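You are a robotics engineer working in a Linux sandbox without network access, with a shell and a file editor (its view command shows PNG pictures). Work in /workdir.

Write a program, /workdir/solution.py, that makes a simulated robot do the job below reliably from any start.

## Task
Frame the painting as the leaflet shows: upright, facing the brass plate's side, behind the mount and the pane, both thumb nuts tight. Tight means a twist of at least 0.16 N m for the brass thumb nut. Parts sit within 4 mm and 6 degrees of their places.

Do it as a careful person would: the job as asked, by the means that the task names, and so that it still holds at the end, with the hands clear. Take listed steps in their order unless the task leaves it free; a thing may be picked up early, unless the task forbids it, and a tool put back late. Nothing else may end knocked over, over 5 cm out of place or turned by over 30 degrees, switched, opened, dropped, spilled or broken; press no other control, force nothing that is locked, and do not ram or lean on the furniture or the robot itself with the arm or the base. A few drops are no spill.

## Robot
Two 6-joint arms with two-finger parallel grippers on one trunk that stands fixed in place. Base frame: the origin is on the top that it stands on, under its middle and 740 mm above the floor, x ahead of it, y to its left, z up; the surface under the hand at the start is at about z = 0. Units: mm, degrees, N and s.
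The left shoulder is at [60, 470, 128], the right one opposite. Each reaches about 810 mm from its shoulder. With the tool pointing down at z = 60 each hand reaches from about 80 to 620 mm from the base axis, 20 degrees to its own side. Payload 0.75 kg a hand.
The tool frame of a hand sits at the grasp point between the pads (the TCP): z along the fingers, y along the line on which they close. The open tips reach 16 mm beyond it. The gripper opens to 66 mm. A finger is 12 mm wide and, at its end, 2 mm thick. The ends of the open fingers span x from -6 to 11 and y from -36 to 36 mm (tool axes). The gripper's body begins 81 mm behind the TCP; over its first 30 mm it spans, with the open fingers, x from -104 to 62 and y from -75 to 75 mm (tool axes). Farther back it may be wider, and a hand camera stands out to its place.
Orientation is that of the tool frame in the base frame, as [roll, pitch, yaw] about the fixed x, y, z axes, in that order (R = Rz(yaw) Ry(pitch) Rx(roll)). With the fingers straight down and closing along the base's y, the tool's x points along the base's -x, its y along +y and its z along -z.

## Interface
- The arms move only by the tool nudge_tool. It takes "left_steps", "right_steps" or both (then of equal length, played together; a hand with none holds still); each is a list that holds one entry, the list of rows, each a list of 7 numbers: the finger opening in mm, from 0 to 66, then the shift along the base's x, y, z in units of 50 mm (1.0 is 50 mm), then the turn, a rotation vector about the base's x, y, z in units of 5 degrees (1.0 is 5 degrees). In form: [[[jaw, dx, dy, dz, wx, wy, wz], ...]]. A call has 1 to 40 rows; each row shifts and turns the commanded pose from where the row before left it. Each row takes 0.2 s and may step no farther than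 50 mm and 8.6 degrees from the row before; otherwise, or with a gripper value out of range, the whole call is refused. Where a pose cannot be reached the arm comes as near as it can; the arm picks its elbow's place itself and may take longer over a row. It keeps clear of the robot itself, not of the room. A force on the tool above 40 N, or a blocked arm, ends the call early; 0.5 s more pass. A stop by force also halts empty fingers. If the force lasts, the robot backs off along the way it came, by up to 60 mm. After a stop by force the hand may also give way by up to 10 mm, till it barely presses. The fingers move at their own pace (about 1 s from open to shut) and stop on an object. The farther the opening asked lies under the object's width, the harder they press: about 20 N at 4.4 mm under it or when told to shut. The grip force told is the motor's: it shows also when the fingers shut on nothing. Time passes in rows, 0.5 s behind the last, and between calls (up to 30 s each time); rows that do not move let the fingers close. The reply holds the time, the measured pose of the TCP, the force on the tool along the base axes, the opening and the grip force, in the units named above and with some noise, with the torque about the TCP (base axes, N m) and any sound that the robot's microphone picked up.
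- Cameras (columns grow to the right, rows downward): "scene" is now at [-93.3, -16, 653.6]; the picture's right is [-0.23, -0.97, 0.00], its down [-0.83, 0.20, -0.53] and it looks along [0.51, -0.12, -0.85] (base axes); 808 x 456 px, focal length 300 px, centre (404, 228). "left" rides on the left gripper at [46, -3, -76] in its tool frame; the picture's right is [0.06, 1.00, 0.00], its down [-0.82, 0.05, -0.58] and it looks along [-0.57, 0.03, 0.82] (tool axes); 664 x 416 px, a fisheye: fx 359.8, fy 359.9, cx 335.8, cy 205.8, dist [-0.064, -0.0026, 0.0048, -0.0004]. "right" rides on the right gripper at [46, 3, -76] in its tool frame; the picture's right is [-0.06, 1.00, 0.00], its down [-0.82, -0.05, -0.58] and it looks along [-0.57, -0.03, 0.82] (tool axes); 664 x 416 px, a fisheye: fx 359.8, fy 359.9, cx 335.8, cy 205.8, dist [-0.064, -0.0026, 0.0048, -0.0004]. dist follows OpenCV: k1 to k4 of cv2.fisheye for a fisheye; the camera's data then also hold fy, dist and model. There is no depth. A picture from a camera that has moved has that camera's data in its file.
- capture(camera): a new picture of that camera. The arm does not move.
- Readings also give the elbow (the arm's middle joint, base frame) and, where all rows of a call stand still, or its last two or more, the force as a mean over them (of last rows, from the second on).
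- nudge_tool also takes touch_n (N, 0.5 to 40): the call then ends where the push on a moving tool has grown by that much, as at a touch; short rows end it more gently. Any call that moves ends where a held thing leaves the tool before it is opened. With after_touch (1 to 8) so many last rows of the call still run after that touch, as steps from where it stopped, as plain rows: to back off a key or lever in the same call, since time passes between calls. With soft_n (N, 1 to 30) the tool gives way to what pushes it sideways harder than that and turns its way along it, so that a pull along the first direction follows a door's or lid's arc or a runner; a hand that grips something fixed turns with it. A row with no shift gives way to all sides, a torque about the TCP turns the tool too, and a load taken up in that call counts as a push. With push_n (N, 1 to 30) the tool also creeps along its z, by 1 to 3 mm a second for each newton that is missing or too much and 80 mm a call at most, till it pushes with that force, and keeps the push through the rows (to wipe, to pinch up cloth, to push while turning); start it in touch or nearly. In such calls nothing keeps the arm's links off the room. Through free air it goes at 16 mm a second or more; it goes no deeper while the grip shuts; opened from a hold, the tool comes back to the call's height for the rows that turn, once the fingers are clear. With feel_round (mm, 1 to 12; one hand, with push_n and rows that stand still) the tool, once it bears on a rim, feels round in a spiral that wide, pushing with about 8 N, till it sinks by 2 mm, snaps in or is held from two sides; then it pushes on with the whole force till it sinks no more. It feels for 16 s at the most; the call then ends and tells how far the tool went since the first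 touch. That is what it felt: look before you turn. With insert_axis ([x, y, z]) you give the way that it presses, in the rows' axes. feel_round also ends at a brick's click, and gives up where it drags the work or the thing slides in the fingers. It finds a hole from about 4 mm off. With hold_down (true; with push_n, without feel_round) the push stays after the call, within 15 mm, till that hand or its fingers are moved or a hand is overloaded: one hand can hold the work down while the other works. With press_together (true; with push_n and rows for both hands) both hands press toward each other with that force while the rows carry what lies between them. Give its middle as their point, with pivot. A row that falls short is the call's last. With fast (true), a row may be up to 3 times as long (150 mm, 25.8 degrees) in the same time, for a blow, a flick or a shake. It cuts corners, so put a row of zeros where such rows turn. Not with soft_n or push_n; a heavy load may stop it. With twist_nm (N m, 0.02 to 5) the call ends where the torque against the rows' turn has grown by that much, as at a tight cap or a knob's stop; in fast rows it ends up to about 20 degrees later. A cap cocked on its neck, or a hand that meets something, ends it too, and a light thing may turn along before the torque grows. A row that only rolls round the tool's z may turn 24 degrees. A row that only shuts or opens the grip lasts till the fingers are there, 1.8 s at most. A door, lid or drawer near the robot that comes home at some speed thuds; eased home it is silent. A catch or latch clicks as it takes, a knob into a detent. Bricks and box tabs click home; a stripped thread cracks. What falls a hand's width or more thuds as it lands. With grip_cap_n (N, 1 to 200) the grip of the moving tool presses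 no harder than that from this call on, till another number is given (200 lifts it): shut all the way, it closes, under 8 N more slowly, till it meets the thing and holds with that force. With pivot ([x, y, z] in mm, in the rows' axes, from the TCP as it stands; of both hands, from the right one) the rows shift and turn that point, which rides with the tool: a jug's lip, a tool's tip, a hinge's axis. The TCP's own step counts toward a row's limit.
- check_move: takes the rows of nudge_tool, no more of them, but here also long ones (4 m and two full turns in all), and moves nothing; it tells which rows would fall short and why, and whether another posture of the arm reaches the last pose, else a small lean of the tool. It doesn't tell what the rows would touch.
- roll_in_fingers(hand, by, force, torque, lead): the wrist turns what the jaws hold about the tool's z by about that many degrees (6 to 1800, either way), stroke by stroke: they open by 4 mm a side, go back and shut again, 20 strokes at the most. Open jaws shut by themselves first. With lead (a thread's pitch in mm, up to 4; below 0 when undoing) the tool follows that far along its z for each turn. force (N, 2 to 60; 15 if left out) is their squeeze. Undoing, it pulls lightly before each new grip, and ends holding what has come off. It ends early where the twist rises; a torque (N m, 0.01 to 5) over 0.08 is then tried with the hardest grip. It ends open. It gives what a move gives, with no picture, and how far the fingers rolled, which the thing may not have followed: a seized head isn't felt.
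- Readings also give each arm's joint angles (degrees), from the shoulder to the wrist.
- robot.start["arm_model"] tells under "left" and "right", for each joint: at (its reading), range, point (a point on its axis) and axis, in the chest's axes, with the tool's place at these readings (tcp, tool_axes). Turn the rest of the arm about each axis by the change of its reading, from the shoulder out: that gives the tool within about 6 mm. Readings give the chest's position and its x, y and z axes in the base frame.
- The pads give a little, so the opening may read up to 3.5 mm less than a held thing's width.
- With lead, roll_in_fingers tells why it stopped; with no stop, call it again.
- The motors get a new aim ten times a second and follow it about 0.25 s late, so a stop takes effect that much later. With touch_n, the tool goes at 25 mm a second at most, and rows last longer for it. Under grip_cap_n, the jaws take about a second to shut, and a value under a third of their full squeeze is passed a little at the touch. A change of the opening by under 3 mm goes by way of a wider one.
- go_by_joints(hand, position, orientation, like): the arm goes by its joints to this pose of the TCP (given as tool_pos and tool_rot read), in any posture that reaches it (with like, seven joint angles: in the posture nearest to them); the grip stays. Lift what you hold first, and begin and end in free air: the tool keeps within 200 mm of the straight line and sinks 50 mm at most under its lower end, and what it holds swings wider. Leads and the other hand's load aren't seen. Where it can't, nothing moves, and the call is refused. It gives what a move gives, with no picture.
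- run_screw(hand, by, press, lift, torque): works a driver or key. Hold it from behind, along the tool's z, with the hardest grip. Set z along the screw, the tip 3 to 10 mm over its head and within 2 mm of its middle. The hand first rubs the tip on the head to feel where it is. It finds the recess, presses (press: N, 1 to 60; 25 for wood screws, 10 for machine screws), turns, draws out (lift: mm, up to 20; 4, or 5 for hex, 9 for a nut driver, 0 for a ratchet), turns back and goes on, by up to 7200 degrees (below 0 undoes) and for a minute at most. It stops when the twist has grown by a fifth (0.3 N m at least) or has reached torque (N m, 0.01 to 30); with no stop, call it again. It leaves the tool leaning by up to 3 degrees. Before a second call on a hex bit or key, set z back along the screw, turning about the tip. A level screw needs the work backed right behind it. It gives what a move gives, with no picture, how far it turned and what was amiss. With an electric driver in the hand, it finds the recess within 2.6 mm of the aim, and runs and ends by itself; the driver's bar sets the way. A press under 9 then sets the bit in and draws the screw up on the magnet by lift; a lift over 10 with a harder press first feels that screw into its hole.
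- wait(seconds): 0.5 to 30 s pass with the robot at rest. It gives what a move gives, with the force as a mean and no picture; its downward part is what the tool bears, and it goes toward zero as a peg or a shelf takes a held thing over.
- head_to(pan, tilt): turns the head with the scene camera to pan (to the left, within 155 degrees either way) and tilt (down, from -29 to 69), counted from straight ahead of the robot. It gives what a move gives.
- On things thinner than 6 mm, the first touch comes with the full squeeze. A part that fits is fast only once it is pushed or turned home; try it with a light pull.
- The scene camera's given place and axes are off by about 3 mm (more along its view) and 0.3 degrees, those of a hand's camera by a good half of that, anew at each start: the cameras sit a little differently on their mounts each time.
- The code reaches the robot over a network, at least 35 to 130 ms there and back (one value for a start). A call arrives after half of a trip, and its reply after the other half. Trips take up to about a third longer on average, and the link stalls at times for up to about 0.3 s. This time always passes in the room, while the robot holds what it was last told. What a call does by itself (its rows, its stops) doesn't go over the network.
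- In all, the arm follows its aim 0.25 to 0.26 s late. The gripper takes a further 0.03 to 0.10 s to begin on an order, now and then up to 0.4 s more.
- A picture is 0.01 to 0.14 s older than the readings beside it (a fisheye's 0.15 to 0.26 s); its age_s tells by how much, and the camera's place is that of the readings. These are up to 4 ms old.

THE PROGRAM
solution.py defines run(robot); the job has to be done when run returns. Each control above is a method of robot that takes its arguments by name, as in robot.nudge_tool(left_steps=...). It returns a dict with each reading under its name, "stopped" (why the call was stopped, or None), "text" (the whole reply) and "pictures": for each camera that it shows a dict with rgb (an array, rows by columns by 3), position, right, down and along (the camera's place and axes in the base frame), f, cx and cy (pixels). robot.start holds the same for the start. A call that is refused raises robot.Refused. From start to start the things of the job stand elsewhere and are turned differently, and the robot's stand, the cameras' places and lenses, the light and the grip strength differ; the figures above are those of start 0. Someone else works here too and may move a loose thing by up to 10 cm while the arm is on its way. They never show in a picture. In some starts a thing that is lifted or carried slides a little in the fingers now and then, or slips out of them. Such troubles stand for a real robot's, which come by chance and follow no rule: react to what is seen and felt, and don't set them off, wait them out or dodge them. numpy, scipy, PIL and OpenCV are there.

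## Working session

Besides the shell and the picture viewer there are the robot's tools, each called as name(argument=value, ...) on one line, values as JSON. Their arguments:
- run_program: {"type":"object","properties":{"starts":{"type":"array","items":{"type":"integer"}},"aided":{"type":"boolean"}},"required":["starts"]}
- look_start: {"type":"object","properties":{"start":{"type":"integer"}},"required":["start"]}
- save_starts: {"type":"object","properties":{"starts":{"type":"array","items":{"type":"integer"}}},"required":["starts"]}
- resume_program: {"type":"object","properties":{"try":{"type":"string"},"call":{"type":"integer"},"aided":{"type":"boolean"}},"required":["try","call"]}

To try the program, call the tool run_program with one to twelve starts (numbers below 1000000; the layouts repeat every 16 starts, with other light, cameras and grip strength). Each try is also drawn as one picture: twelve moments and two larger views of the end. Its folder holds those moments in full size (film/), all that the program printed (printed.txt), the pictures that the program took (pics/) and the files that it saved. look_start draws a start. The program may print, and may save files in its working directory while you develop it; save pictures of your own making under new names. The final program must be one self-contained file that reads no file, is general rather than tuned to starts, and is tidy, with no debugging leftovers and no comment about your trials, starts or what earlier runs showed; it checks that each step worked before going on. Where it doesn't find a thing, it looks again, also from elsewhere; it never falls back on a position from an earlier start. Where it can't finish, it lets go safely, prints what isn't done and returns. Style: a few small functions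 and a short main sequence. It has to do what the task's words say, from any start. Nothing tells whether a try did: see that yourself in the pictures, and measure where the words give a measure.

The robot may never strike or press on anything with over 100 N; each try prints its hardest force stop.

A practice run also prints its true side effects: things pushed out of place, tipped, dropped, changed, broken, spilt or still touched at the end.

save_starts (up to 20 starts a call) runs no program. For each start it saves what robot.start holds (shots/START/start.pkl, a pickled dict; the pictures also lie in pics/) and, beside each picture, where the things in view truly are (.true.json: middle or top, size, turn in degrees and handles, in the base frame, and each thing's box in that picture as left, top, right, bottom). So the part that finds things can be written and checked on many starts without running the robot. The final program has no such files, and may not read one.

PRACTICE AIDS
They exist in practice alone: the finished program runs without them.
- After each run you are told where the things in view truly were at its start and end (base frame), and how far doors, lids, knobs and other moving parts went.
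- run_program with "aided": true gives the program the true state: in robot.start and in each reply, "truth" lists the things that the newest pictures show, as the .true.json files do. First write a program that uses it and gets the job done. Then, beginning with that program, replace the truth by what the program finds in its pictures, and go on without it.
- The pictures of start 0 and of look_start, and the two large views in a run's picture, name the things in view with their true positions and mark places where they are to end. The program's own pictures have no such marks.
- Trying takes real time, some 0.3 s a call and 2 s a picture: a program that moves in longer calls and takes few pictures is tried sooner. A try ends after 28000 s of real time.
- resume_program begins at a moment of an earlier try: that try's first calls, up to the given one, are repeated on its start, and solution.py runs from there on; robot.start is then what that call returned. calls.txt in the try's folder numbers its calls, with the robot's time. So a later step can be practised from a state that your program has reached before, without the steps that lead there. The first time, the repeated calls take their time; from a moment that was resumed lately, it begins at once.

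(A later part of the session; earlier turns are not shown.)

```bash
cd /workdir && cat src/c_robot.py src/d_world.py
```

```text
# ---------------------------------------------------------------- the robot

UPPER_ARM, FOREARM, HAND = np.array([59.55, 0, 300]), 300.0, 199.75
JOINT_LOW, JOINT_HIGH = np.array([-150, -95, 19, -110, 15, -167]), np.array([150, 64, 168, 110, 120, 167])
ARM_FOOT = [((-x, -y, -128), (x, y, top)) for x, y, top in ((105, 50, -108), (50, 105, -108), (78, 78, -108), (55, 55, 20))]
HAND_BODY = [((-40, -75, -115), (33, 75, -81)), ((-104, -25, -135), (-35, 25, -81)),
             ((33, -13, -100), (62, 13, -70)), ((-35, -35, -230), (35, 35, -115))]
TRUNK = [((-55, -55, 0), (55, 55, 15)), ((-70, -35, 15), (35, 35, 130)), ((-130, -40, 130), (0, 40, 400))]


def links(q):
    """The poses of the upper arm, the forearm and the tool, seen from the shoulder."""
    upper = turn("z", q[0]) @ turn("y", q[1])
    fore = upper @ shift(*UPPER_ARM) @ turn("y", q[2] - 90)
    wrist = fore @ shift(FOREARM) @ turn("x", q[3]) @ turn("y", q[4]) @ turn("x", q[5])
    return upper, fore, wrist @ turn("y", 90) @ shift(z=HAND)


def joints_for(tool):
    """The joint angles for a tool pose seen from the shoulder; beyond its reach the arm is straight."""
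    x, y, z = apply(tool, (0, 0, -HAND))
    out, length = hypot(x, y), norm(UPPER_ARM)
    span = hypot(out, z)
    rise = atan2(z, out) + acos(np.clip((length ** 2 + span ** 2 - FOREARM ** 2) / (2 * length * span), -1, 1))
    waist, shoulder = degrees(atan2(y, x)), degrees(atan2(UPPER_ARM[2], UPPER_ARM[0]) - rise)
    pitch = -degrees(atan2(z - length * sin(rise), out - length * cos(rise)))
    W = turn("y", -pitch) @ turn("z", -waist) @ tool @ turn("y", -90)
    wrist = atan2(W[1, 0], -W[2, 0]), acos(np.clip(W[0, 0], -1, 1)), atan2(W[0, 1], W[0, 2])
    return np.array([waist, shoulder, pitch - shoulder + 90, *np.degrees(wrist)])


def leeway(q):
    """How far the joints are from their limits."""
    return min((q - JOINT_LOW).min(), (JOINT_HIGH - q).min())


def hand_boxes(opening):
    finger = [(-4, 11, 0, 7, 6, 16.5), (-10, 14, 0, 13, -8, 6), (-15, 17, 2, 19, -22, -8),
              (-25, 22, 3, 42, -50, -22), (-35, 15, 5, 42, -81, -50)]
    boxes = [((x0, s * (opening / 2 + y0), z0), (x1, s * (opening / 2 + y1), z1))
             for x0, x1, y0, y1, z0, z1 in finger for s in (1, -1)]
    return boxes + HAND_BODY


class Link:
    """The robot and its latest readings."""

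    def __init__(self, robot):
        self.robot, self.reading = robot, robot.start

    def call(self, control, **arguments):
        try:
            reply = getattr(self.robot, control)(**arguments)
        except self.robot.Refused as refusal:
            raise Trouble(f"{control} was refused: {refusal}") from refusal
        if "left_tool_pos" in reply:
            self.reading = reply
        return reply

    def picture(self, camera):
        return self.call("capture", camera=camera)["pictures"][camera]


class Head:
    """The scene camera."""

    def __init__(self, link, belief):
        self.link, self.belief = link, belief
        self.part = belief.add([3, 3, 6, 0.3, 0.3, 0.3])
        self.given = np.eye(4)

    def eye(self):
        return self.given @ twist(self.belief.mean[self.part])

    def eye_parts(self):
        return self.part

    def view(self):
        picture = self.link.picture("scene")
        u, _, v = np.linalg.svd(np.transpose([picture[axis] for axis in ("right", "down", "along")]))
        self.given[:3] = np.c_[u @ v, picture["position"]]
        return View(picture, self)


class Arm:
    """An arm with its hand camera. Poses are true ones: the readings with their errors taken out."""

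    def __init__(self, name, link, belief):
        self.name, self.link, self.belief = name, link, belief
        self.side = 1 if name == "left" else -1
        self.shoulder = shift(60, 470 * self.side, 128)
        self.camera = (shift(46.5, -2.75 * self.side, -76) @ turn("z", -90 - 3.45 * self.side)
                       @ turn("x", 35.1) @ turn("z", 180))
        self.offsets = belief.add([2, 1, 1, 4, 2, 4])
        self.sag = belief.add([0.4, 0.4])
        self.play = belief.add(np.zeros(6))
        self.foot = belief.add([3, 3, 3, 0.5, 0.5, 0.5])
        self.mount = belief.add([1.2, 1.2, 2.5, 0.3, 0.3, 0.3])
        belief.update(self.pose, self.parts(), self.pose(), np.eye(6)[:3] / 8)
        self.command, self.jaw, self.in_step = self.at_ease(), self.opening(), False

    def opening(self):
        return self.link.reading[self.name + "_gripper_width"]

    def joints(self):
        roll, pitch, yaw = self.link.reading[self.name + "_tool_rot"]
        place = self.link.reading[self.name + "_tool_pos"] - self.shoulder[:3, 3]
        return joints_for(shift(*place) @ turn("z", yaw) @ turn("y", pitch) @ turn("x", roll))

    @staticmethod
    def load(q):
        """The weight on the shoulder and on the elbow, as shares of their usual ones."""
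        forearm = sin(radians(q[1] + q[2]))
        return np.array([0.95 * sin(radians(q[1] + 11)) + 0.68 * forearm, forearm])

    def errors(self, q):
        mean = self.belief.mean
        return mean[self.offsets] + mean[self.play] + np.r_[0, mean[self.sag] * self.load(q), 0, 0, 0]

    def root(self):
        return self.shoulder @ twist(self.belief.mean[self.foot])

    def frames(self, q=None):
        q = self.joints() if q is None else q
        return self.root() @ np.array(links(q + self.errors(q)))

    def pose(self, q=None):
        return self.frames(q)[2]

    def parts(self):
        return np.r_[self.offsets, self.sag, self.play, self.foot]

    def eye(self):
        return self.pose() @ self.lens()

    def lens(self):
        return self.camera @ twist(self.belief.mean[self.mount])

    def eye_parts(self):
        return np.r_[self.parts(), self.mount]

    def solve(self, pose):
        """The joint readings at which the tool has the pose."""
        q = joints_for(inverse(self.root()) @ pose)
        return q - self.errors(q - self.errors(q))

    def bulk(self, q=None, opening=None):
        upper, fore, tool = self.frames(q)
        return [(upper, [((-35, -40, 30), (35, 40, 330)), ((0, -40, 265), (90, 40, 335))]),
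                (fore, [((0, -35, -30), (FOREARM, 35, 30))]),
                (tool, hand_boxes(self.opening() if opening is None else opening))]

    def view(self):
        view = View(self.link.picture(self.name), self)
        for side in (1, -1):
            view.cover(apply(inverse(self.lens()), finger_outline(self.opening(), side)))
        return view

    def viewpoint(self, target, distance, tilt, roll, swing=0):
        """A tool pose from which the hand's camera sees the target between the fingers."""
        x, y, _ = target - self.shoulder[:3, 3]
        attitude = turn("z", degrees(atan2(y, x)) + swing) @ turn("y", -tilt) @ DOWN @ turn("z", roll)
        return shift(*target) @ attitude @ shift(*-self.camera[:3, 3] - distance * turn("y", -25)[:3, 2])

    def lag(self, q, direction):
        """How far weight and friction leave each joint from its command after a turn in the direction."""
        shoulder, elbow = self.load(q)
        friction = np.array([0.1, 0.1 + 0.85 * max(shoulder, 0.2), 0.4, 0.09, 0.12, 0.1])
        return np.array([0, 1.15 * shoulder, 0.5 * elbow, 0, 0, 0]) - direction * friction

    def at_ease(self):
        """The command under which the arm stays where it is and presses on nothing."""
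        return self.joints() - self.lag(self.joints(), 0)

    def rows_to(self, command, stride):
        """Rows that carry the command on along a straight line in joint space."""
        rough = [links(q)[2] for q in np.linspace(self.command, command, 9)]
        steps = np.array([untwist(inverse(a) @ b) for a, b in zip(rough, rough[1:])])
        count = 1 + int(8 * max(norm(steps[:, :3], axis=1).max() / stride, norm(steps[:, 3:], axis=1).max() / 7.5))
        poses = [links(q)[2] for q in np.linspace(self.command, command, count + 1)]
        self.command = command
        return [np.r_[self.jaw, (b - a)[:3, 3] / 50, untwist(b @ inverse(a))[3:] / 5].tolist()
                for a, b in zip(poses, poses[1:])]

    def send(self, rows, **stops):
        """Play the rows and come to rest. Tells whether a stop on torque ended them."""
        rows = rows + [[float(self.jaw), 0, 0, 0, 0, 0, 0]] * 2
        for first in range(0, len(rows), 40):
            steps = {self.name + "_steps": [rows[first:first + 40]]}
            stopped = self.link.call("nudge_tool", **steps, **stops)["stopped"]
            if stopped:
                self.command, self.in_step = self.at_ease(), False
                if stops and "torque" in stopped:
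                    return True
                raise Trouble(f"the {self.name} arm was {stopped}")
        return False

    def regain_step(self):
        """A stop changes the command; in free air, tell it to the robot outright again."""
        if not self.in_step:
            tool = self.shoulder @ links(self.command)[2]
            self.link.call("go_by_joints", hand=self.name, position=tool[:3, 3].tolist(),
                           orientation=Rotation.from_matrix(tool[:3, :3]).as_euler("xyz", degrees=True).tolist(),
                           like=list(self.link.reading[self.name + "_joint angles"]))
            self.in_step = True

    def drive(self, way, stride=30):
        """Go through the joint angles, leading each joint by its lag."""
        rows, last = [], self.joints()
        for q in way:
            moving = abs(q - last) > 0.04
            rows += self.rows_to(np.where(moving, q - self.lag(q, np.sign(q - last)), self.command), stride)
            last = np.where(moving, q, last)
        self.belief.reset(self.play, np.full(6, 0.05))
        self.send(rows)

    def glide(self, pose, stride=6):
        """Go to the pose along a straight line."""
        start = self.pose()
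        step = untwist(inverse(start) @ pose)
        count = 1 + int(max(norm(step[:3]) / stride, norm(step[3:]) / 5))
        way = [self.solve(start @ twist(step * k / count)) for k in range(count + 1)]
        if min(map(leeway, way)) < min(-4.5, leeway(way[0])) or abs(np.diff(way, axis=0)).max() > 20:
            raise Trouble(f"the {self.name} arm does not reach")
        self.drive(way[1:], 3 * stride)

    def swung(self, q, drop):
        """The joints with the tool lowered by the shoulder alone, which hardly moves it sideways."""
        return q + (0, degrees(drop / norm(links(q)[2][:2, 3])), 0, 0, 0, 0)

    def miss(self, pose, points):
        """How far points of the tool are from their places at the pose; height counts little."""
        tool = self.pose()
        gaps = (apply(tool, points) - apply(pose, points)) * (1, 1, 0.35)
        return hypot(norm(gaps, axis=1).max(), 0.4 * norm(untwist(inverse(pose) @ tool)[3:]))

    def settle(self, pose, points, tolerance):
        """In free air, aim at the pose till the tool is there. What it misses by shows the command's drift."""
        goal = self.solve(pose)
        for tries in range(10):
            if self.miss(pose, points) < tolerance * max(1, 0.5 + tries / 8):
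                return
            start = self.joints()
            wanted = abs(goal - start) > (0.04, 0.2, 0.25, 0.04, 0.04, 0.04)
            self.drive([np.where(wanted, goal, start)], 10)
            self.command = self.command + wanted * np.clip(self.joints() - goal, -0.6, 0.6) / (3.5 + tries / 2)

    def roll(self, angle, pace, slide=(0, 0, 0), **stops):
        """Turn the tool about its own axis, by the pace a row. Tells whether a stop on torque ended it."""
        count, tool = int(abs(angle) / pace) + 1, links(self.command)[2]
        self.command = joints_for(shift(*slide) @ tool @ turn("z", angle))
        row = np.r_[self.jaw, np.divide(slide, 50 * count), tool[:3, 2] * angle / (5 * count)]
        return self.send([row.tolist()] * count, **stops)

    def set_jaw(self, opening):
        self.jaw = opening
        self.send([[float(opening), 0, 0, 0, 0, 0, 0]])


# ---------------------------------------------------------------- the workplace
# Doubts are given as sigmas of a shift along and a turn about x, y and z.

JUST_FOUND = (20, 20, 0.3, 0.1, 0.1, 15)
SHOVED = (10, 10, 0, 0, 0, 12)
NUDGED = (2, 2, 0, 0, 0, 1)
IN_GUIDES = (0.7, 1.2, 0.3, 0.3, 0.7, 1.2)
GOOD_FIT = 0.4


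class World:
    """The robot and the things, and all ways to look at them."""

    def __init__(self, robot):
        self.link, self.belief = Link(robot), Belief()
        self.head = Head(self.link, self.belief)
        self.arms = [Arm(name, self.link, self.belief) for name in ("left", "right")]
        self.things, self.plinth_seen = [], False
        self.plinth = self.add("plinth", plinth_shape())
        self.leaflet = self.add("leaflet", leaflet_shape())
        self.block = self.add("block", block_shape())
        self.sheets = [self.add(kind, sheet_shape(kind)) for kind in ("painting", "mount", "pane")]
        self.rail = self.add("top rail", rail_shape())
        self.sides = [self.add("side", side_shape()) for _ in range(2)]
        self.nuts = [self.add("thumb nut", nut_shape()) for _ in range(2)]
        self.slots = {sheet: shift(slot * SLOT_PITCH, 0, SLOT_FLOOR) for sheet, slot in zip(self.sheets, (-1, 1, 0))}
        for sheet in self.sheets:
            sheet.parent, sheet.place = self.block, self.slots[sheet]
            self.belief.reset(sheet.part, IN_GUIDES)

    def add(self, name, shape):
        self.things.append(Thing(name, shape, self.belief))
        return self.things[-1]

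    def known(self, without=()):
        return [thing for thing in self.things if thing.known and thing not in without]

    def body(self, without=None):
        """The robot's own boxes."""
        fixed = [(np.eye(4), TRUNK)] + [(arm.shoulder, ARM_FOOT) for arm in self.arms]
        return fixed + [group for arm in self.arms if arm is not without for group in arm.bulk()]

    def screens(self, view, without):
        return Boxes([(thing.pose(), thing.shape.boxes) for thing in self.known(without)] + self.body(view.camera))

    @staticmethod
    def in_view(view, thing):
        return lambda: inverse(view.camera.eye()) @ thing.pose(), np.r_[view.camera.eye_parts(), thing.parts()]

    def fit(self, view, thing):
        """Fit the thing in the view, as near to where it is believed as the belief demands."""
        pose, parts = self.in_view(view, thing)
        doubt = self.belief.doubt(pose, parts) + np.diag([0.1] * 3 + [0.02] * 3)
        return Fit(view, thing.shape, pose(), doubt, self.screens(view, [thing])).solve()

    def accept(self, view, thing, fit):
        self.belief.update(*self.in_view(view, thing), fit.pose, fit.rows, fit.misses)

    def observe(self, view, thing):
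        """Correct the belief by the thing if the view shows it, and tell how well it fits."""
        fit = self.fit(view, thing)
        if fit.quality > GOOD_FIT:
            self.accept(view, thing, fit)
        return fit.quality

    def track(self, views, thing, slack):
        """Tell whether the views show the thing. It has moved, within the slack, if that fits them clearly better."""
        edge_on = [view for view in views if thing in self.sheets and thing.parent is view.camera]
        telling = [view for view in views if view not in edge_on]
        before, outcomes = (self.belief.mean, self.belief.cov), []
        for first, moved in [(0, False)] + [(k, True) for k in range(len(telling))]:
            self.belief.mean, self.belief.cov = map(np.copy, before)
            self.belief.blur(thing.part, slack * moved)
            fits = [self.observe(view, thing) for view in telling[first:] + telling[:first] + edge_on]
            score = np.maximum(np.subtract(fits, 0.04 * moved), GOOD_FIT).sum() - 0.01 * moved
            outcomes.append((score, max(fits[:len(telling)], default=0), self.belief.mean, self.belief.cov))
        _, best, self.belief.mean, self.belief.cov = max(outcomes, key=first_item)
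        return best > GOOD_FIT

    def look(self, cameras, without=None):
        """Take a picture with each camera, and correct the belief by the frame and the parts that stand about."""
        views = [camera.view() for camera in cameras]
        self.plinth_seen = self.track(views, self.plinth, spread(self.plinth.pose(), NUDGED))
        for view, thing in product(views, self.known([without, self.plinth, self.leaflet, self.block] + self.nuts)):
            self.observe(view, thing)
        return views

    def confirm(self, views, thing):
        """Tell whether the views show the thing's edges, and the first its colours, about where it is believed."""
        return self.track(views, thing, spread(thing.pose(), SHOVED)) and has_its_colours(views[0], thing)

    def search(self, view, thing, guesses=None):
        """Look for the thing at the guesses, or else all over the table. One that was seen before may have fallen."""
        riders = [other for other in self.things if other.parent is thing]
        shape = thing.shape
        if thing is self.block:
            shape = joined([(np.eye(4), shape)] + [(rider.place, rider.shape) for rider in riders])
        taken = [(other.pose(), other.shape.hull) for other in self.known([thing] + riders)]
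        ground = view.free if thing is self.leaflet else bare_table(view, Boxes(taken + self.body(view.camera)))
        screens, eye = self.screens(view, [thing] + riders), view.camera.eye()
        rests = shape.rests[:1] if thing.last_foot is None else shape.rests
        best, best_score = None, 0.6
        for guess in guesses or [guess for rest in rests for guess in colour_guesses(view, shape, rest, ground, 14)]:
            doubt = spread(guess, (5, 5, 0.5, 0.1, 0.1, 6))
            doubt += self.belief.doubt(lambda: inverse(view.camera.eye()) @ guess, view.camera.eye_parts())
            fit = Fit(view, shape, inverse(eye) @ guess, doubt, screens).solve(400)
            pose = eye @ fit.pose
            score = (fit.quality + 0.5 * colour_score(view, shape, pose, ground)[0]
                     + 0.3 * bore_score(view, shape, pose) - oddness(thing, pose))
            if fit.quality > 0.25 and score > best_score:
                best, best_score = fit, score
        if best:
            thing.put(np.matmul(*shape.resting(eye @ best.pose)), JUST_FOUND)
            self.accept(view, thing, best)
        return best

    def identify(self, view, thing):
        """From close by, make out which way a side faces or which way up a nut lies."""
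        spot, rest = thing.shape.resting(thing.pose())
        rests = thing.shape.rests if thing in self.nuts else [rest]
        guesses = [spot @ turn("z", yaw) @ rest for rest in rests for yaw in thing.shape.headings(rest, 15)]
        return self.search(view, thing, guesses)

    def survey(self, camera):
        """Forget the loose things that the camera should see and does not, then search for all that are missing."""
        view = camera.view()
        bases = [sheet.parent for sheet in self.sheets]
        loose = [thing for thing in self.things
                 if thing in bases or thing.shape.tints and thing.parent is None and thing not in self.sheets]
        for thing in loose:
            if thing.known and self.fit(view, thing).share > 0.6 and not self.confirm([view], thing):
                thing.forget()
        for thing in loose:
            if not thing.known:
                self.search(view, thing)


def has_its_colours(view, thing):
    return not thing.shape.tints or colour_score(view, thing.shape, thing.pose(), view.free)[0] > -0.3


def oddness(thing, pose):
    """How much speaks against a pose: things mostly stand, and one that topples keeps its foot where it was."""
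    if is_upright(pose):
        return 0.0
    middle = apply(pose, np.mean(thing.shape.hull[0], 0))
    return 0.1 + 0.002 * (norm(pose[:2, 3] - thing.last_foot) - norm(middle[:2] - thing.last_foot))
```

```bash
cd /workdir && cat src/e_motion.py
```

```text
# ---------------------------------------------------------------- getting about

BACK_OFF = 55.0  # from this far behind a grip the hand looks at a thing and comes in
HAND_CORNERS = skin(HAND_BODY, 200)
BODY_GAP = 92.0  # the robot does not let a hand come nearer to its own shoulder's axis


class Room:
    """The free space round an arm."""

    def __init__(self, world, arm, without=()):
        self.arm = arm
        things = world.known(without)
        self.loads = [(inverse(arm.pose()) @ thing.pose(), thing.shape.hull) for thing in things if thing.parent is arm]
        self.points = np.vstack([apply(thing.pose(), thing.shape.skin) for thing in things if thing.parent is not arm]
                                + [apply(pose, skin(boxes, 45)) for pose, boxes in world.body(arm)])
        self.high = self.points[self.points[:, 2] > 150]
        self.column = apply(arm.shoulder, grid([0], [0], range(-120, 60, 15)))

    def clearance(self, q, opening=66):
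        *limbs, (tool, hand) = self.arm.bulk(q, opening)
        laden = Boxes([(tool, hand)] + [(tool @ pose, hull) for pose, hull in self.loads])
        near = self.points[norm(self.points - tool[:3, 3], axis=1) < 280]
        as_read = Boxes([(self.arm.shoulder @ links(q)[2], hand)])
        return min(laden.distance(near), laden.lowest() + 8, apply(tool, HAND_CORNERS)[:, 2].min(),
                   Boxes(limbs).distance(self.high), 2 * (as_read.distance(self.column) - BODY_GAP))


def raised(arm, q, height, pull):
    """The joints with the tool lifted to the height, drawn in by the pull and as much more as it takes."""
    pose = arm.pose(q)
    pose[2, 3] = max(pose[2, 3], height)
    outward = turn("z", q[0])[:3, 0]
    pull = np.clip((apply(pose, (0, 0, -HAND)) - arm.shoulder[:3, 3]) @ outward - 190, 0, pull)
    for more in range(0, 300, 10):
        q = arm.solve(shift(*-(pull + more) * outward) @ pose)
        if q[2] > JOINT_LOW[2]:
            break
    return np.clip(q, JOINT_LOW, JOINT_HIGH)


def travel(world, arm, pose):
    """Go to the pose through free air, over whatever stands in the way."""
    arm.regain_step()
    room, start, goal = Room(world, arm), arm.joints(), arm.solve(pose)
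    if leeway(goal) < -4:
        raise Trouble(f"the {arm.name} arm does not reach")
    opening = max(arm.jaw, arm.opening())
    ends = [(arm.pose(q)[:3, 3], 0.7 * room.clearance(q, opening)) for q in (start, goal)]

    def shortfall(way):
        steps = [q for a, b in zip([start] + way, way) for q in np.linspace(a, b, 2 + int(abs(b - a).max() / 3))]
        return max(min([32] + [free + 0.2 * norm(arm.pose(q)[:3, 3] - at) for at, free in ends])
                   - room.clearance(q, opening) for q in steps)

    def over(height, pull):
        return [raised(arm, q, height - drop, pull * (drop == 0))
                for q, drop in ((start, 140), (start, 70), (start, 0), (goal, 0), (goal, 70), (goal, 140))]

    options = []
    for height, pull in ((0, 0), (110, 0), (180, 0), (250, 0), (310, 0), (310, 100), (360, 0), (360, 130), (330, 300)):
        way = over(height, pull) + [goal]
        options.append((shortfall(way), way))
        if options[-1][0] <= 0:
            break
    worst, way = min(options, key=first_item)
    if worst > 18:
        raise Trouble(f"the {arm.name} arm has no free way")
    arm.drive(way)


def tuck(world, arm):
    """Put the arm where it is in nobody's way."""
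    pose = arm.shoulder @ turn("z", 5 * arm.side) @ shift(200, 0, 175) @ DOWN
    if norm((pose - arm.pose())[:3, 3]) > 40:
        travel(world, arm, pose)


def clear_view(world):
    """Before anything is known: draw both arms up, in and aside."""
    for arm in world.arms:
        arm.regain_step()
        arm.jaw, q = 66, arm.joints()
        arm.drive([raised(arm, q, 290, 0), raised(arm, q, 305, 500)])
        tuck(world, arm)


def go_and_face(world, arm, target, stances):
    """Point the hand's camera at the target from the first stance that is free and within reach."""
    room = Room(world, arm)
    for stance in stances:
        pose = arm.viewpoint(target, *stance)
        q = arm.solve(pose)
        if leeway(q) > 3 and room.clearance(q) > 45:
            arm.jaw = 66
            travel(world, arm, pose)
            return True
    return False


def calibrate(world, arm):
    """Learn the errors of an arm and its camera from its fingers and from views of the plinth."""
    seen = 0
    for number, (tilt, roll) in enumerate(((10, 0), (35, -70), (5, 80), (45, 10), (20, 40), (20, -40))):
        stances = [(distance, tilt + more, roll) for distance in (290, 340) for more in (0, 10, 20, 30)]
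        if seen == 4 or not go_and_face(world, arm, apply(world.plinth.pose(), (0, 0, 45)), stances):
            continue
        if number == 0:
            fingers = Thing("fingers", fingers_shape(arm.opening()), world.belief)
            fingers.put(arm.pose(), (0.4, 0.3, 0.7, 0.3, 0.3, 0.3), arm, arm.pose())
            world.observe(View(world.link.picture(arm.name), arm), fingers)
        view = arm.view()
        fit = world.fit(view, world.plinth)
        if fit.quality > 0.6:
            world.accept(view, world.plinth, fit)
            seen += 1
    if seen < 3:
        raise Trouble(f"the {arm.name} hand's camera does not find the plinth")


def look_around(world, found):
    """Survey the table with the head's camera, and from ever more places with the hands', until found()."""
    for arm in world.arms:
        tuck(world, arm)
    for pan, tilt in ((0, 55), (-20, 62), (20, 62), (0, 55)):
        world.link.call("head_to", pan=pan, tilt=tilt)
        world.survey(world.head)
        if pan == 0 and found():
            return True
    for arm, ys in zip(world.arms[::-1], ((-420, -220, -30), (30, 220, 420))):
        for y, x in product(ys, (190, 400)):
            stances = [(distance, tilt, roll) for roll in (0, 90, -90) for distance in (380, 440) for tilt in (-15, 0, 20)]
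            if not found() and go_and_face(world, arm, np.array([x, y, 0]), stances):
                world.survey(arm)
        tuck(world, arm)
    return found()


def look_at_fallen(world, thing):
    """See how a fallen thing lies: a side from above, a nut from one side after another till its bore shows."""
    spot = thing.shape.resting(thing.pose())[0][:3, 3]
    rounds = [product((250, 310), (0, 20), (0, 90, -90))]
    if thing in world.nuts:
        rounds[:0] = [product((200, 260), (25, 12), [0], swing + np.array([0, 25, -25])) for swing in (0, 120, -120)]
    arm = world.arms[int(spot[1] < 0)]
    for stances in rounds:
        if go_and_face(world, arm, spot, stances):
            view, = world.look([arm], thing)
            seen = thing in world.nuts and world.identify(view, thing) or world.search(view, thing)
            if seen and bore_score(view, thing.shape, thing.pose()) > 0:
                break
    tuck(world, arm)


# ---------------------------------------------------------------- choosing an arm and a grip

def feasible(options, most=None):
    """The first so many options whose cost, their first item, is finite; the cheapest comes first."""
    return sorted(islice((option for option in options if option[0] < np.inf), most), key=first_item)


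def comes_from_above(tool):
    """Whether the fingers close level at the pose, and the hand's body stays off the table."""
    return tool[2, 2] < 0.1 and abs(tool[2, 1]) < 0.2 and apply(tool, HAND_CORNERS)[:, 2].min() > 8


class Planner:
    """Chooses how a thing is to be taken, and a place to set it down if one grip does not serve."""

    def __init__(self, world, thing):
        self.world, self.thing = world, thing
        self.rooms = {arm: Room(world, arm, [thing]) for arm in world.arms}
        grips = [grip for grip in thing.shape.grips if comes_from_above(thing.pose() @ grip.pose)]
        self.ways = list(product(world.arms, grips))

    def cost(self, arm, grip, pose, rise=35, back=BACK_OFF, with_room=True):
        """The cost of holding the thing at the pose, of lifting it from there and of backing off."""
        tool = pose @ grip.pose
        if not comes_from_above(tool):
            return np.inf
        joints = []
        for place in (shift(z=rise) @ tool, tool, tool @ shift(z=-back)):
            joints.append(arm.solve(place))
            if leeway(joints[-1]) < 1:
                return np.inf
        free = min(self.rooms[arm].clearance(q, grip.opening) for q in joints) if with_room else 30
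        strain = 5 / (min(map(leeway, joints)) + 2) + max(55 - joints[1][2], 0) / 25 + (lean(tool) / 50) ** 2
        return grip.cost / 2 + strain + (10 / free) ** 2 if free > 1.5 else np.inf

    def options(self, poses, *moves):
        """For each way to hold the thing: its cost at the best of the poses, the arm, the grip and that pose's number."""
        found = []
        for arm, grip in self.ways:
            rough = feasible((self.cost(arm, grip, pose, *moves, with_room=False), k) for k, pose in enumerate(poses))
            found += feasible(((self.cost(arm, grip, poses[k], *moves), arm, grip, k) for _, k in rough), 12)[:1]
        return feasible(found)

    def free_places(self, rest):
        """Poses on the table where the thing would rest well clear of all else."""
        points = np.vstack([room.points for room in self.rooms.values()])[::3] * (1, 1, 0)
        spots = grid(range(130, 460, 40), range(-340, 261, 40))
        poses = [shift(x, y) @ turn("z", yaw) @ rest for x, y in spots for yaw in range(0, 360, 30)
                 if norm(points[:, :2] - (x, y), axis=1).min() > 55]
        return [pose for pose in poses if Boxes([(pose, self.thing.shape.hull)]).distance(points) > 35]

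    def choose(self, seat):
        """Returns the cost, the arm, the grip, and either the number of the seat's pose or a pose on the table."""
        pose, rests = self.thing.pose(), self.thing.shape.rests
        takes = self.options([pose])
        if is_upright(pose):
            low, most = min(seat.entry, 30), 1 if self.thing in self.world.nuts else 40
            gives = self.options([shift(z=low) @ each for each in seat.poses()], seat.hover - low, 15)
            gives = [give for give in gives if lean(give[2].pose) < most]
        else:  # one grip turns it by a quarter at the most
            places = self.free_places(rests[0] if lean(pose) > 75 else rests[1])[::5]
            gives = [(cost, arm, grip, places[number]) for cost, arm, grip, number in self.options(places)]
        plans = [(a + b, arm, grip, goal) for a, arm, grip, _ in takes for b, other_arm, other_grip, goal in gives
                 if arm is other_arm and grip is other_grip]
        if takes and gives and min(map(first_item, plans), default=np.inf) > takes[0][0] + gives[0][0] + 4:
            plans += self.by_way_of_the_table(takes, gives)
        return min(plans, key=first_item, default=(np.inf, None, None, None))

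    def by_way_of_the_table(self, takes, gives):
        def plan(place, with_room):
            first, second = [min(((cost + self.cost(arm, grip, place, with_room=with_room), arm, grip)
                                  for cost, arm, grip, _ in ends), key=first_item) for ends in (takes[:6], gives[:6])]
            return 2.5 + first[0] + second[0], first[1], first[2], place

        _, rest = self.thing.shape.resting(self.thing.pose())
        rough = feasible(plan(place, False) for place in self.free_places(rest))
        return feasible((plan(place, True) for *_, place in rough), 25)
```

```bash
cd /workdir && cat src/f_job.py
```

```text
# ---------------------------------------------------------------- handling a part

SLIDE = (4, 0.1, 4, 0.2, 5, 0.2)  # how a part may slide between the pads, in tool axes
CREEP = (0.25, 0.05, 0.25, 0.15, 0.3, 0.15)
SETTLED = (1, 1, 5, 1, 1, 3)
STANDOFF, BITE = 8.0, 7.0  # a part is lined up so far above its guides, and first let in by so much
SNUG, TIGHT = 0.1, 0.18  # N m


class Seat:
    """A place on a base, the parts that may fill it, and how far above it they enter their guides."""

    def __init__(self, name, parts, base, place, entry, turns=(0,), outward=0.0):
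        self.name, self.parts, self.base, self.place, self.entry = name, parts, base, place, entry
        self.turns, self.outward = turns, outward
        self.hover = entry + min(22, entry + 3)
        self.done = False

    def poses(self):
        return [self.base.pose() @ self.place() @ turn("z", angle) for angle in self.turns]

    def gaps(self, thing):
        """For each of the poses, how far the thing's lower end is beside its place there, and above it."""
        tips = thing.shape.tips
        gaps = [apply(thing.pose(), tips) - apply(pose, tips) for pose in self.poses()]
        return [(norm(gap[:, :2], axis=1).max(), gap[:, 2].max()) for gap in gaps]

    def gap(self, thing):
        return min(self.gaps(thing))

    def holds(self, thing):
        aside, height = self.gap(thing)
        return aside < 3.8 and abs(height) < 2.6 and lean(thing.pose()) < 4

    def has(self, thing):
        return thing.parent is self.base and self.gap(thing)[0] < 30

    def free_parts(self):
        """The part that is at this seat already, or else the loose ones that stand, or else the fallen ones."""
        known = [part for part in self.parts if part.known]
        loose = [part for part in known if part.parent is not self.base]
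        return list(filter(self.has, known)) or [part for part in loose if is_upright(part.pose())] or loose


def in_hand(thing, sigma):
    if thing.shape.dome is not None:
        sigma = np.minimum(sigma, (9, 9, 9, 0.2, 0.2, 0.2))
    return spread(thing.pose(), sigma, thing.parent.pose() @ shift(*PAD))


def tool_for(thing, pose):
    """The tool's pose at which the held thing has the pose."""
    return pose @ inverse(thing.pose()) @ thing.parent.pose()


def tips_of(thing):
    return apply(inverse(thing.parent.pose()) @ thing.pose(), thing.shape.tips)


def is_held(thing):
    return max(thing.grip.width - 4.5, 0.4) < thing.parent.opening() < thing.grip.width + 2


def watch(world, thing, cameras):
    """See how the thing lies in the fingers."""
    if not is_held(thing):
        raise Trouble(f"the fingers do not hold the {thing.name}")
    world.belief.blur(thing.part, in_hand(thing, CREEP))
    if not (world.track(world.look(cameras, thing), thing, in_hand(thing, SLIDE))
            or world.track(world.look({*cameras, world.head}, thing), thing, 9 * in_hand(thing, SLIDE))):
        raise Trouble(f"the {thing.name} is not seen in the fingers")


def inspect(world, arm, thing, closely):
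    """See with the hand's camera that the thing is still there, and how exactly it stands."""
    before, views = thing.pose(), world.look([arm, world.head] if thing.parent else [arm], thing)
    if thing.parent:
        seen = world.track(views, thing.parent, spread(thing.parent.pose(), SHOVED))
        world.track(views, thing, spread(before, IN_GUIDES, before))
    elif closely and thing.shape.bores and is_upright(before):
        seen = world.identify(views[0], thing) or world.search(views[0], thing)
    else:
        seen = world.confirm(views, thing)
    if not seen and not thing.parent:
        thing.forget()
    if not seen or abs(untwist(inverse(before) @ thing.pose())).max() > 25:
        raise Trouble(f"the {thing.name} is not where it was")


def pick(world, arm, thing, grip, rise):
    arm.jaw = 66
    travel(world, arm, thing.pose() @ grip.pose @ shift(z=-BACK_OFF))
    inspect(world, arm, thing, True)
    arm.jaw = grip.opening
    arm.glide(thing.pose() @ grip.pose @ shift(z=-34), 10)
    inspect(world, arm, thing, False)
    arm.glide(thing.pose() @ grip.pose @ shift(z=-1))
    arm.settle(thing.pose() @ grip.pose, [PAD], 1)
    arm.set_jaw(0)
    x, _, z, _, pitch, _ = untwist(inverse(arm.pose()) @ thing.pose() @ grip.pose)
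    held = arm.pose() @ twist((x, 0, z, 0, pitch, 0)) @ inverse(grip.pose)
    thing.put(held, (0.8, 0.4, 0.8, 0.7, 1, 0.7), arm, arm.pose() @ shift(*PAD))
    thing.grip = grip
    if is_held(thing):
        arm.glide(shift(z=rise) @ arm.pose())
    watch(world, thing, [arm, world.head])


def let_go(arm, opening):
    """Open the fingers and draw them back, straight as far as the arm reaches."""
    arm.set_jaw(opening)
    backs = [arm.pose() @ shift(z=-back) for back in (42, 34, 28, 22, 16)]
    arm.glide(next((pose for pose in backs if leeway(arm.solve(pose)) > -3), backs[-1]), 8)


def put_down(world, thing, place):
    arm = thing.parent
    travel(world, arm, tool_for(thing, shift(z=35) @ place))
    watch(world, thing, [arm, world.head])
    arm.glide(tool_for(thing, shift(z=6) @ place))
    arm.settle(tool_for(thing, shift(z=5) @ place), tips_of(thing), 1.5)
    arm.glide(tool_for(thing, shift(z=-1) @ thing.on_table()))
    thing.put(thing.on_table(), (2, 2, 0.3, 0.1, 0.1, 3))
    let_go(arm, thing.grip.opening)


def post_watcher(world, arm, seat):
    """Bring the other hand's camera to where it sees the part enter."""
    other, = [each for each in world.arms if each is not arm]
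    target = apply(seat.poses()[0], (0, 0, seat.entry + 10))
    x, y, _ = target - other.shoulder[:3, 3]
    facing = degrees(atan2(*seat.base.pose()[1::-1, 0]) - atan2(y, x))
    stances = [(distance, tilt, 0, facing - other.side * aside)
               for distance in (290, 330, 380) for aside in (35, 50, 20, 65) for tilt in (36, 46)]
    return [other] if go_and_face(world, other, target, stances) else [world.head]


def line_up(world, thing, mouth, cameras):
    """Hold the thing just above mouth(), and see that it is there."""
    arm = thing.parent

    def aim():
        return arm.pose(arm.swung(arm.solve(tool_for(thing, mouth())), -STANDOFF))

    arm.glide(aim())
    for _ in range(4):
        arm.settle(aim(), tips_of(thing), 1)
        watch(world, thing, cameras)
        if not world.plinth_seen:
            raise Trouble("the plinth is not where it was")
        if arm.miss(aim(), tips_of(thing)) < 1.3:
            return


def enter(world, thing, seat, above, cameras):
    """Let the held thing's lower end into its guides; lift it and aim again where it lands on them."""
    arm = thing.parent
    for _ in range(5):
        line_up(world, thing, partial(above, seat.entry), cameras)
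        for _ in range(3):
            if seat.gap(thing)[1] > seat.entry - 3.2:
                arm.drive([arm.swung(arm.joints(), seat.gap(thing)[1] - seat.entry + BITE)], 3)
        watch(world, thing, cameras)
        aside, height = seat.gap(thing)
        if aside < 4 and height < seat.entry - 2.6:
            return
        arm.drive([arm.swung(arm.joints(), -14)], 5)
        watch(world, thing, cameras)
    raise Trouble(f"the {thing.name} does not enter")


def lower(world, thing, seat, above, cameras):
    """Slide the thing down its guides, as far as the fingers have room."""
    behind = thing in world.sheets[1:] and seat.base is world.plinth
    for height in np.linspace(seat.entry - BITE, 11 if behind else 1, 2 + int(seat.entry / 36))[1:]:
        thing.parent.glide(tool_for(thing, above(height) @ shift(seat.outward)))
        watch(world, thing, cameras)
        if seat.gap(thing)[1] > height + 7:
            raise Trouble(f"the {thing.name} sticks in its guides")


def insert(world, thing, seat, number):
    arm = thing.parent

    def above(height):
        return shift(z=height) @ seat.poses()[number]

    travel(world, arm, tool_for(thing, above(seat.hover)))
    cameras = post_watcher(world, arm, seat) + [arm]
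    watch(world, thing, cameras)
    enter(world, thing, seat, above, cameras)
    if thing in world.nuts:
        thing.put(above(seat.gap(thing)[1]), (0.3, 0.3, 1, 0.1, 0.1, 0.1), seat.base)
        tighten(world, arm, thing, seat, cameras)
    else:
        lower(world, thing, seat, above, cameras[:1])
        thing.put(above(0) @ shift(seat.outward / 2), IN_GUIDES, seat.base)
    leave(world, arm, thing, seat, cameras)


def is_seen(world, thing, cameras):
    return world.track(world.look(cameras, thing), thing, spread(thing.pose(), SETTLED))


def leave(world, arm, thing, seat, cameras):
    """Let go of the thing and see whether it sits in its seat."""
    let_go(arm, 7 if thing in world.sheets else thing.grip.opening)
    seat.done = is_seen(world, thing, cameras) and seat.holds(thing)


def look_again(world, thing, seat):
    """See from both sides whether a part sits in its seat after all, and forget it if it is not there."""
    seen = False
    for arm, other in (world.arms, world.arms[::-1]):
        seen |= is_seen(world, thing, post_watcher(world, arm, seat) + [world.head])
        tuck(world, other)
    seat.done = seen and seat.holds(thing) and thing not in world.nuts
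    if not seen:
        thing.forget()


def over_nut(arm, nut, height):
    """The tool upright on the nut's axis, with the pads so far above its middle."""
    pose = level(arm.pose()) @ turn("x", 180)
    pose[:3, 3] = apply(nut.pose(), (0, 0, NUT_HEIGHT / 2 + PAD[2] + height))
    return pose


def grip_nut_afresh(world, arm, nut, cameras):
    """Open, lift the fingers off the rail, wind the wrist back and shut on the nut again."""
    arm.send(arm.rows_to(arm.at_ease(), 10))
    arm.set_jaw(44)
    arm.glide(over_nut(arm, nut, 9))
    arm.regain_step()
    arm.roll(-150 - arm.command[5], 23)
    world.belief.blur(world.plinth.part, spread(world.plinth.pose(), NUDGED) / 16)
    world.belief.blur(nut.part, np.diag([0, 0, 0.5, 0, 0, 0]))
    views = world.look(cameras, nut)
    if not (world.plinth_seen and world.track(views, nut, spread(nut.pose(), (1, 1, 2, 0, 0, 0)))):
        if world.plinth_seen and not has_its_colours(views[-1], nut):
            nut.forget()
        raise Trouble("the thumb nut is not seen on its rod")
    arm.settle(over_nut(arm, nut, 0.5), [PAD * (0, 0, 1)], 0.75)
    arm.set_jaw(0)


def tighten(world, arm, nut, seat, cameras):
    """Run the nut down in long strokes; once it bears on the rail, turn it slowly up to the torque, twice."""
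    home, stops = nut.pose()[:2, 3], 0
    for _ in range(20):
        grip_nut_afresh(world, arm, nut, cameras)
        if stops and seat.holds(nut):
            stopped = arm.roll(56, 1.5, twist_nm=TIGHT)
        else:
            keep_in_place = np.clip(home - nut.pose()[:2, 3], -3, 3)
            stopped = arm.roll(146 - arm.command[5], 8, (*keep_in_place, -0.8), twist_nm=SNUG)
        stops = stops + 1 if stopped and seat.holds(nut) else 0
        if stops == 3:
            arm.roll(8, 1.5)  # a stop takes the wrist back a little
            return
    raise Trouble("the thumb nut does not get tight")


def carry(world, seat):
    """Take a part and bring it to the seat, or to a place on the table from where it can be brought there."""
    plans = [(Planner(world, part).choose(seat), part) for part in seat.free_parts()]
    (cost, arm, grip, where), thing = min(plans, key=lambda plan: plan[0][0])
    if cost == np.inf:
        raise Trouble(f"no arm can bring the {thing.name} to its place")
    grip.cost += 1
    if thing in world.nuts and thing.parent:
        arm.jaw = grip.opening
        travel(world, arm, thing.pose() @ grip.pose @ shift(z=-24))
        cameras = post_watcher(world, arm, seat) + [arm]
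        tighten(world, arm, thing, seat, cameras)
        leave(world, arm, thing, seat, cameras)
    elif np.ndim(where):
        pick(world, arm, thing, grip, way_out(thing, seat))
        put_down(world, thing, where)
    else:
        pick(world, arm, thing, grip, way_out(thing, seat))
        insert(world, thing, seat, where)
    grip.cost -= 1


def way_out(thing, seat):
    """How far the thing has to rise to come free."""
    aside, height = seat.gap(thing)
    return max(seat.hover - height, 0) if aside < 30 else 35


def set_aside(world, thing):
    """Put a held sheet back into its slot, and anything else on a free place on the table."""
    if thing in world.sheets:
        return insert(world, thing, Seat("slot", [thing], world.block, lambda: world.slots[thing], 30 - SLOT_FLOOR), 0)
    planner, grip = Planner(world, thing), copy(thing.grip)
    planner.ways, grip.pose = [(thing.parent, grip)], tool_for(thing, np.eye(4))
    for rest in thing.shape.rests:
        places = planner.free_places(rest)
        for *_, number in planner.options(places):
            return put_down(world, thing, places[number])
    raise Trouble("the table has no free place")


def lose(world, thing, seat):
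    """The thing has left the fingers: expect it in the guides below it, if there are any."""
    gaps = seat.gaps(thing)
    if min(gaps)[0] < 5:
        thing.put(seat.poses()[gaps.index(min(gaps))], IN_GUIDES, seat.base)
    elif thing in world.sheets:
        thing.put(world.block.pose() @ world.slots[thing], IN_GUIDES, world.block)
    else:
        thing.forget()


def free_hands(world, seat):
    """After a mishap: set aside what is still held, and let go of all else."""
    for arm, thing in product(world.arms, world.things):
        if thing.parent is arm and is_held(thing):
            arm.glide(shift(z=way_out(thing, seat)) @ arm.pose())
            tuck(world, world.arms[arm is world.arms[0]])
            watch(world, thing, [arm, world.head])
            set_aside(world, thing)
        elif thing.parent is arm:
            lose(world, thing, seat)
    for arm in world.arms:
        if arm.jaw == 0:
            let_go(arm, arm.opening() + 12)


def fill(world, seat):
    """One go at getting a part into the seat. Tells whether it sits there."""
    free_hands(world, seat)
    if not look_around(world, lambda: world.plinth.known and seat.free_parts()):
        raise Missing("the part is not to be found")
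    for part in seat.free_parts():
        if seat.has(part):
            look_again(world, part, seat)
        elif not is_upright(part.pose()):
            look_at_fallen(world, part)
    if seat.free_parts() and not seat.done:
        carry(world, seat)
    return seat.done


# ---------------------------------------------------------------- the job

def between_sides(world, groove):
    """The place on the plinth of a sheet that runs in the same groove of both sides, as they stand."""
    back = inverse(world.plinth.pose())
    places = sorted((back @ side.pose() for side in world.sides), key=lambda place: place[1, 3])
    right, left = [apply(place, (-8.5, s * groove * GROOVE_PITCH, SIDE_HEIGHT)) for place, s in zip(places, (1, -1))]
    x, y, _ = left - right
    return shift(*(left + right)[:2] / 2, BED) @ turn("z", degrees(atan2(-x, y)))


def seats(world):
    """The leaflet's steps, in its order."""
    def fixed(y, z, yaw=0):
        return lambda: shift(0, y, z) @ turn("z", yaw)

    plinth, ends, top = world.plinth, (("right", -1), ("left", 1)), BED + SIDE_HEIGHT
    roof = top - LIP + RAIL_HEIGHT
    return ([Seat(f"{name} side", world.sides, plinth, fixed(s * ROD_Y, BED, s * 90), ROD_TOP - BED, outward=1.2)
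             for name, s in ends]
            + [Seat(sheet.name, [sheet], plinth, partial(between_sides, world, groove), SIDE_HEIGHT)
               for sheet, groove in zip(world.sheets, (1, 0, -1))]
            + [Seat("top rail", [world.rail], plinth, fixed(0, top - LIP), ROD_TOP - top, (0, 180))]
            + [Seat(f"{name} thumb nut", world.nuts, plinth, fixed(s * ROD_Y, roof), ROD_TOP - roof, range(0, 360, 60))
               for name, s in ends])


def get_ready(world):
    if not world.plinth.known:
        clear_view(world)
    if not look_around(world, lambda: world.plinth.known):
        raise Missing("the plinth is not to be found")
    for arm in world.arms:
        calibrate(world, arm)
        tuck(world, arm)
    return True


def stand_clear(world, seat):
    free_hands(world, seat)
    for arm in world.arms:
        tuck(world, arm)
    return True


def persist(tries, name, step, *arguments):
    """Repeat the step till it tells that it is done."""
    for _ in range(tries):
        try:
            if step(*arguments):
                return True
        except Trouble as trouble:
            print(f"{name}: {trouble}")
            if isinstance(trouble, Missing):
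                break
    return False


def run(robot):
    world = World(robot)
    steps = seats(world)
    seat = steps[0]
    if persist(3, "getting ready", get_ready, world):
        for seat in steps:
            if not persist(12, seat.name, fill, world, seat):
                break
    persist(3, "standing clear", stand_clear, world, seat)
    undone = [seat.name for seat in steps if not seat.done]
    print(f"Not done: {', '.join(undone)}." if undone else "The painting is framed.")
```

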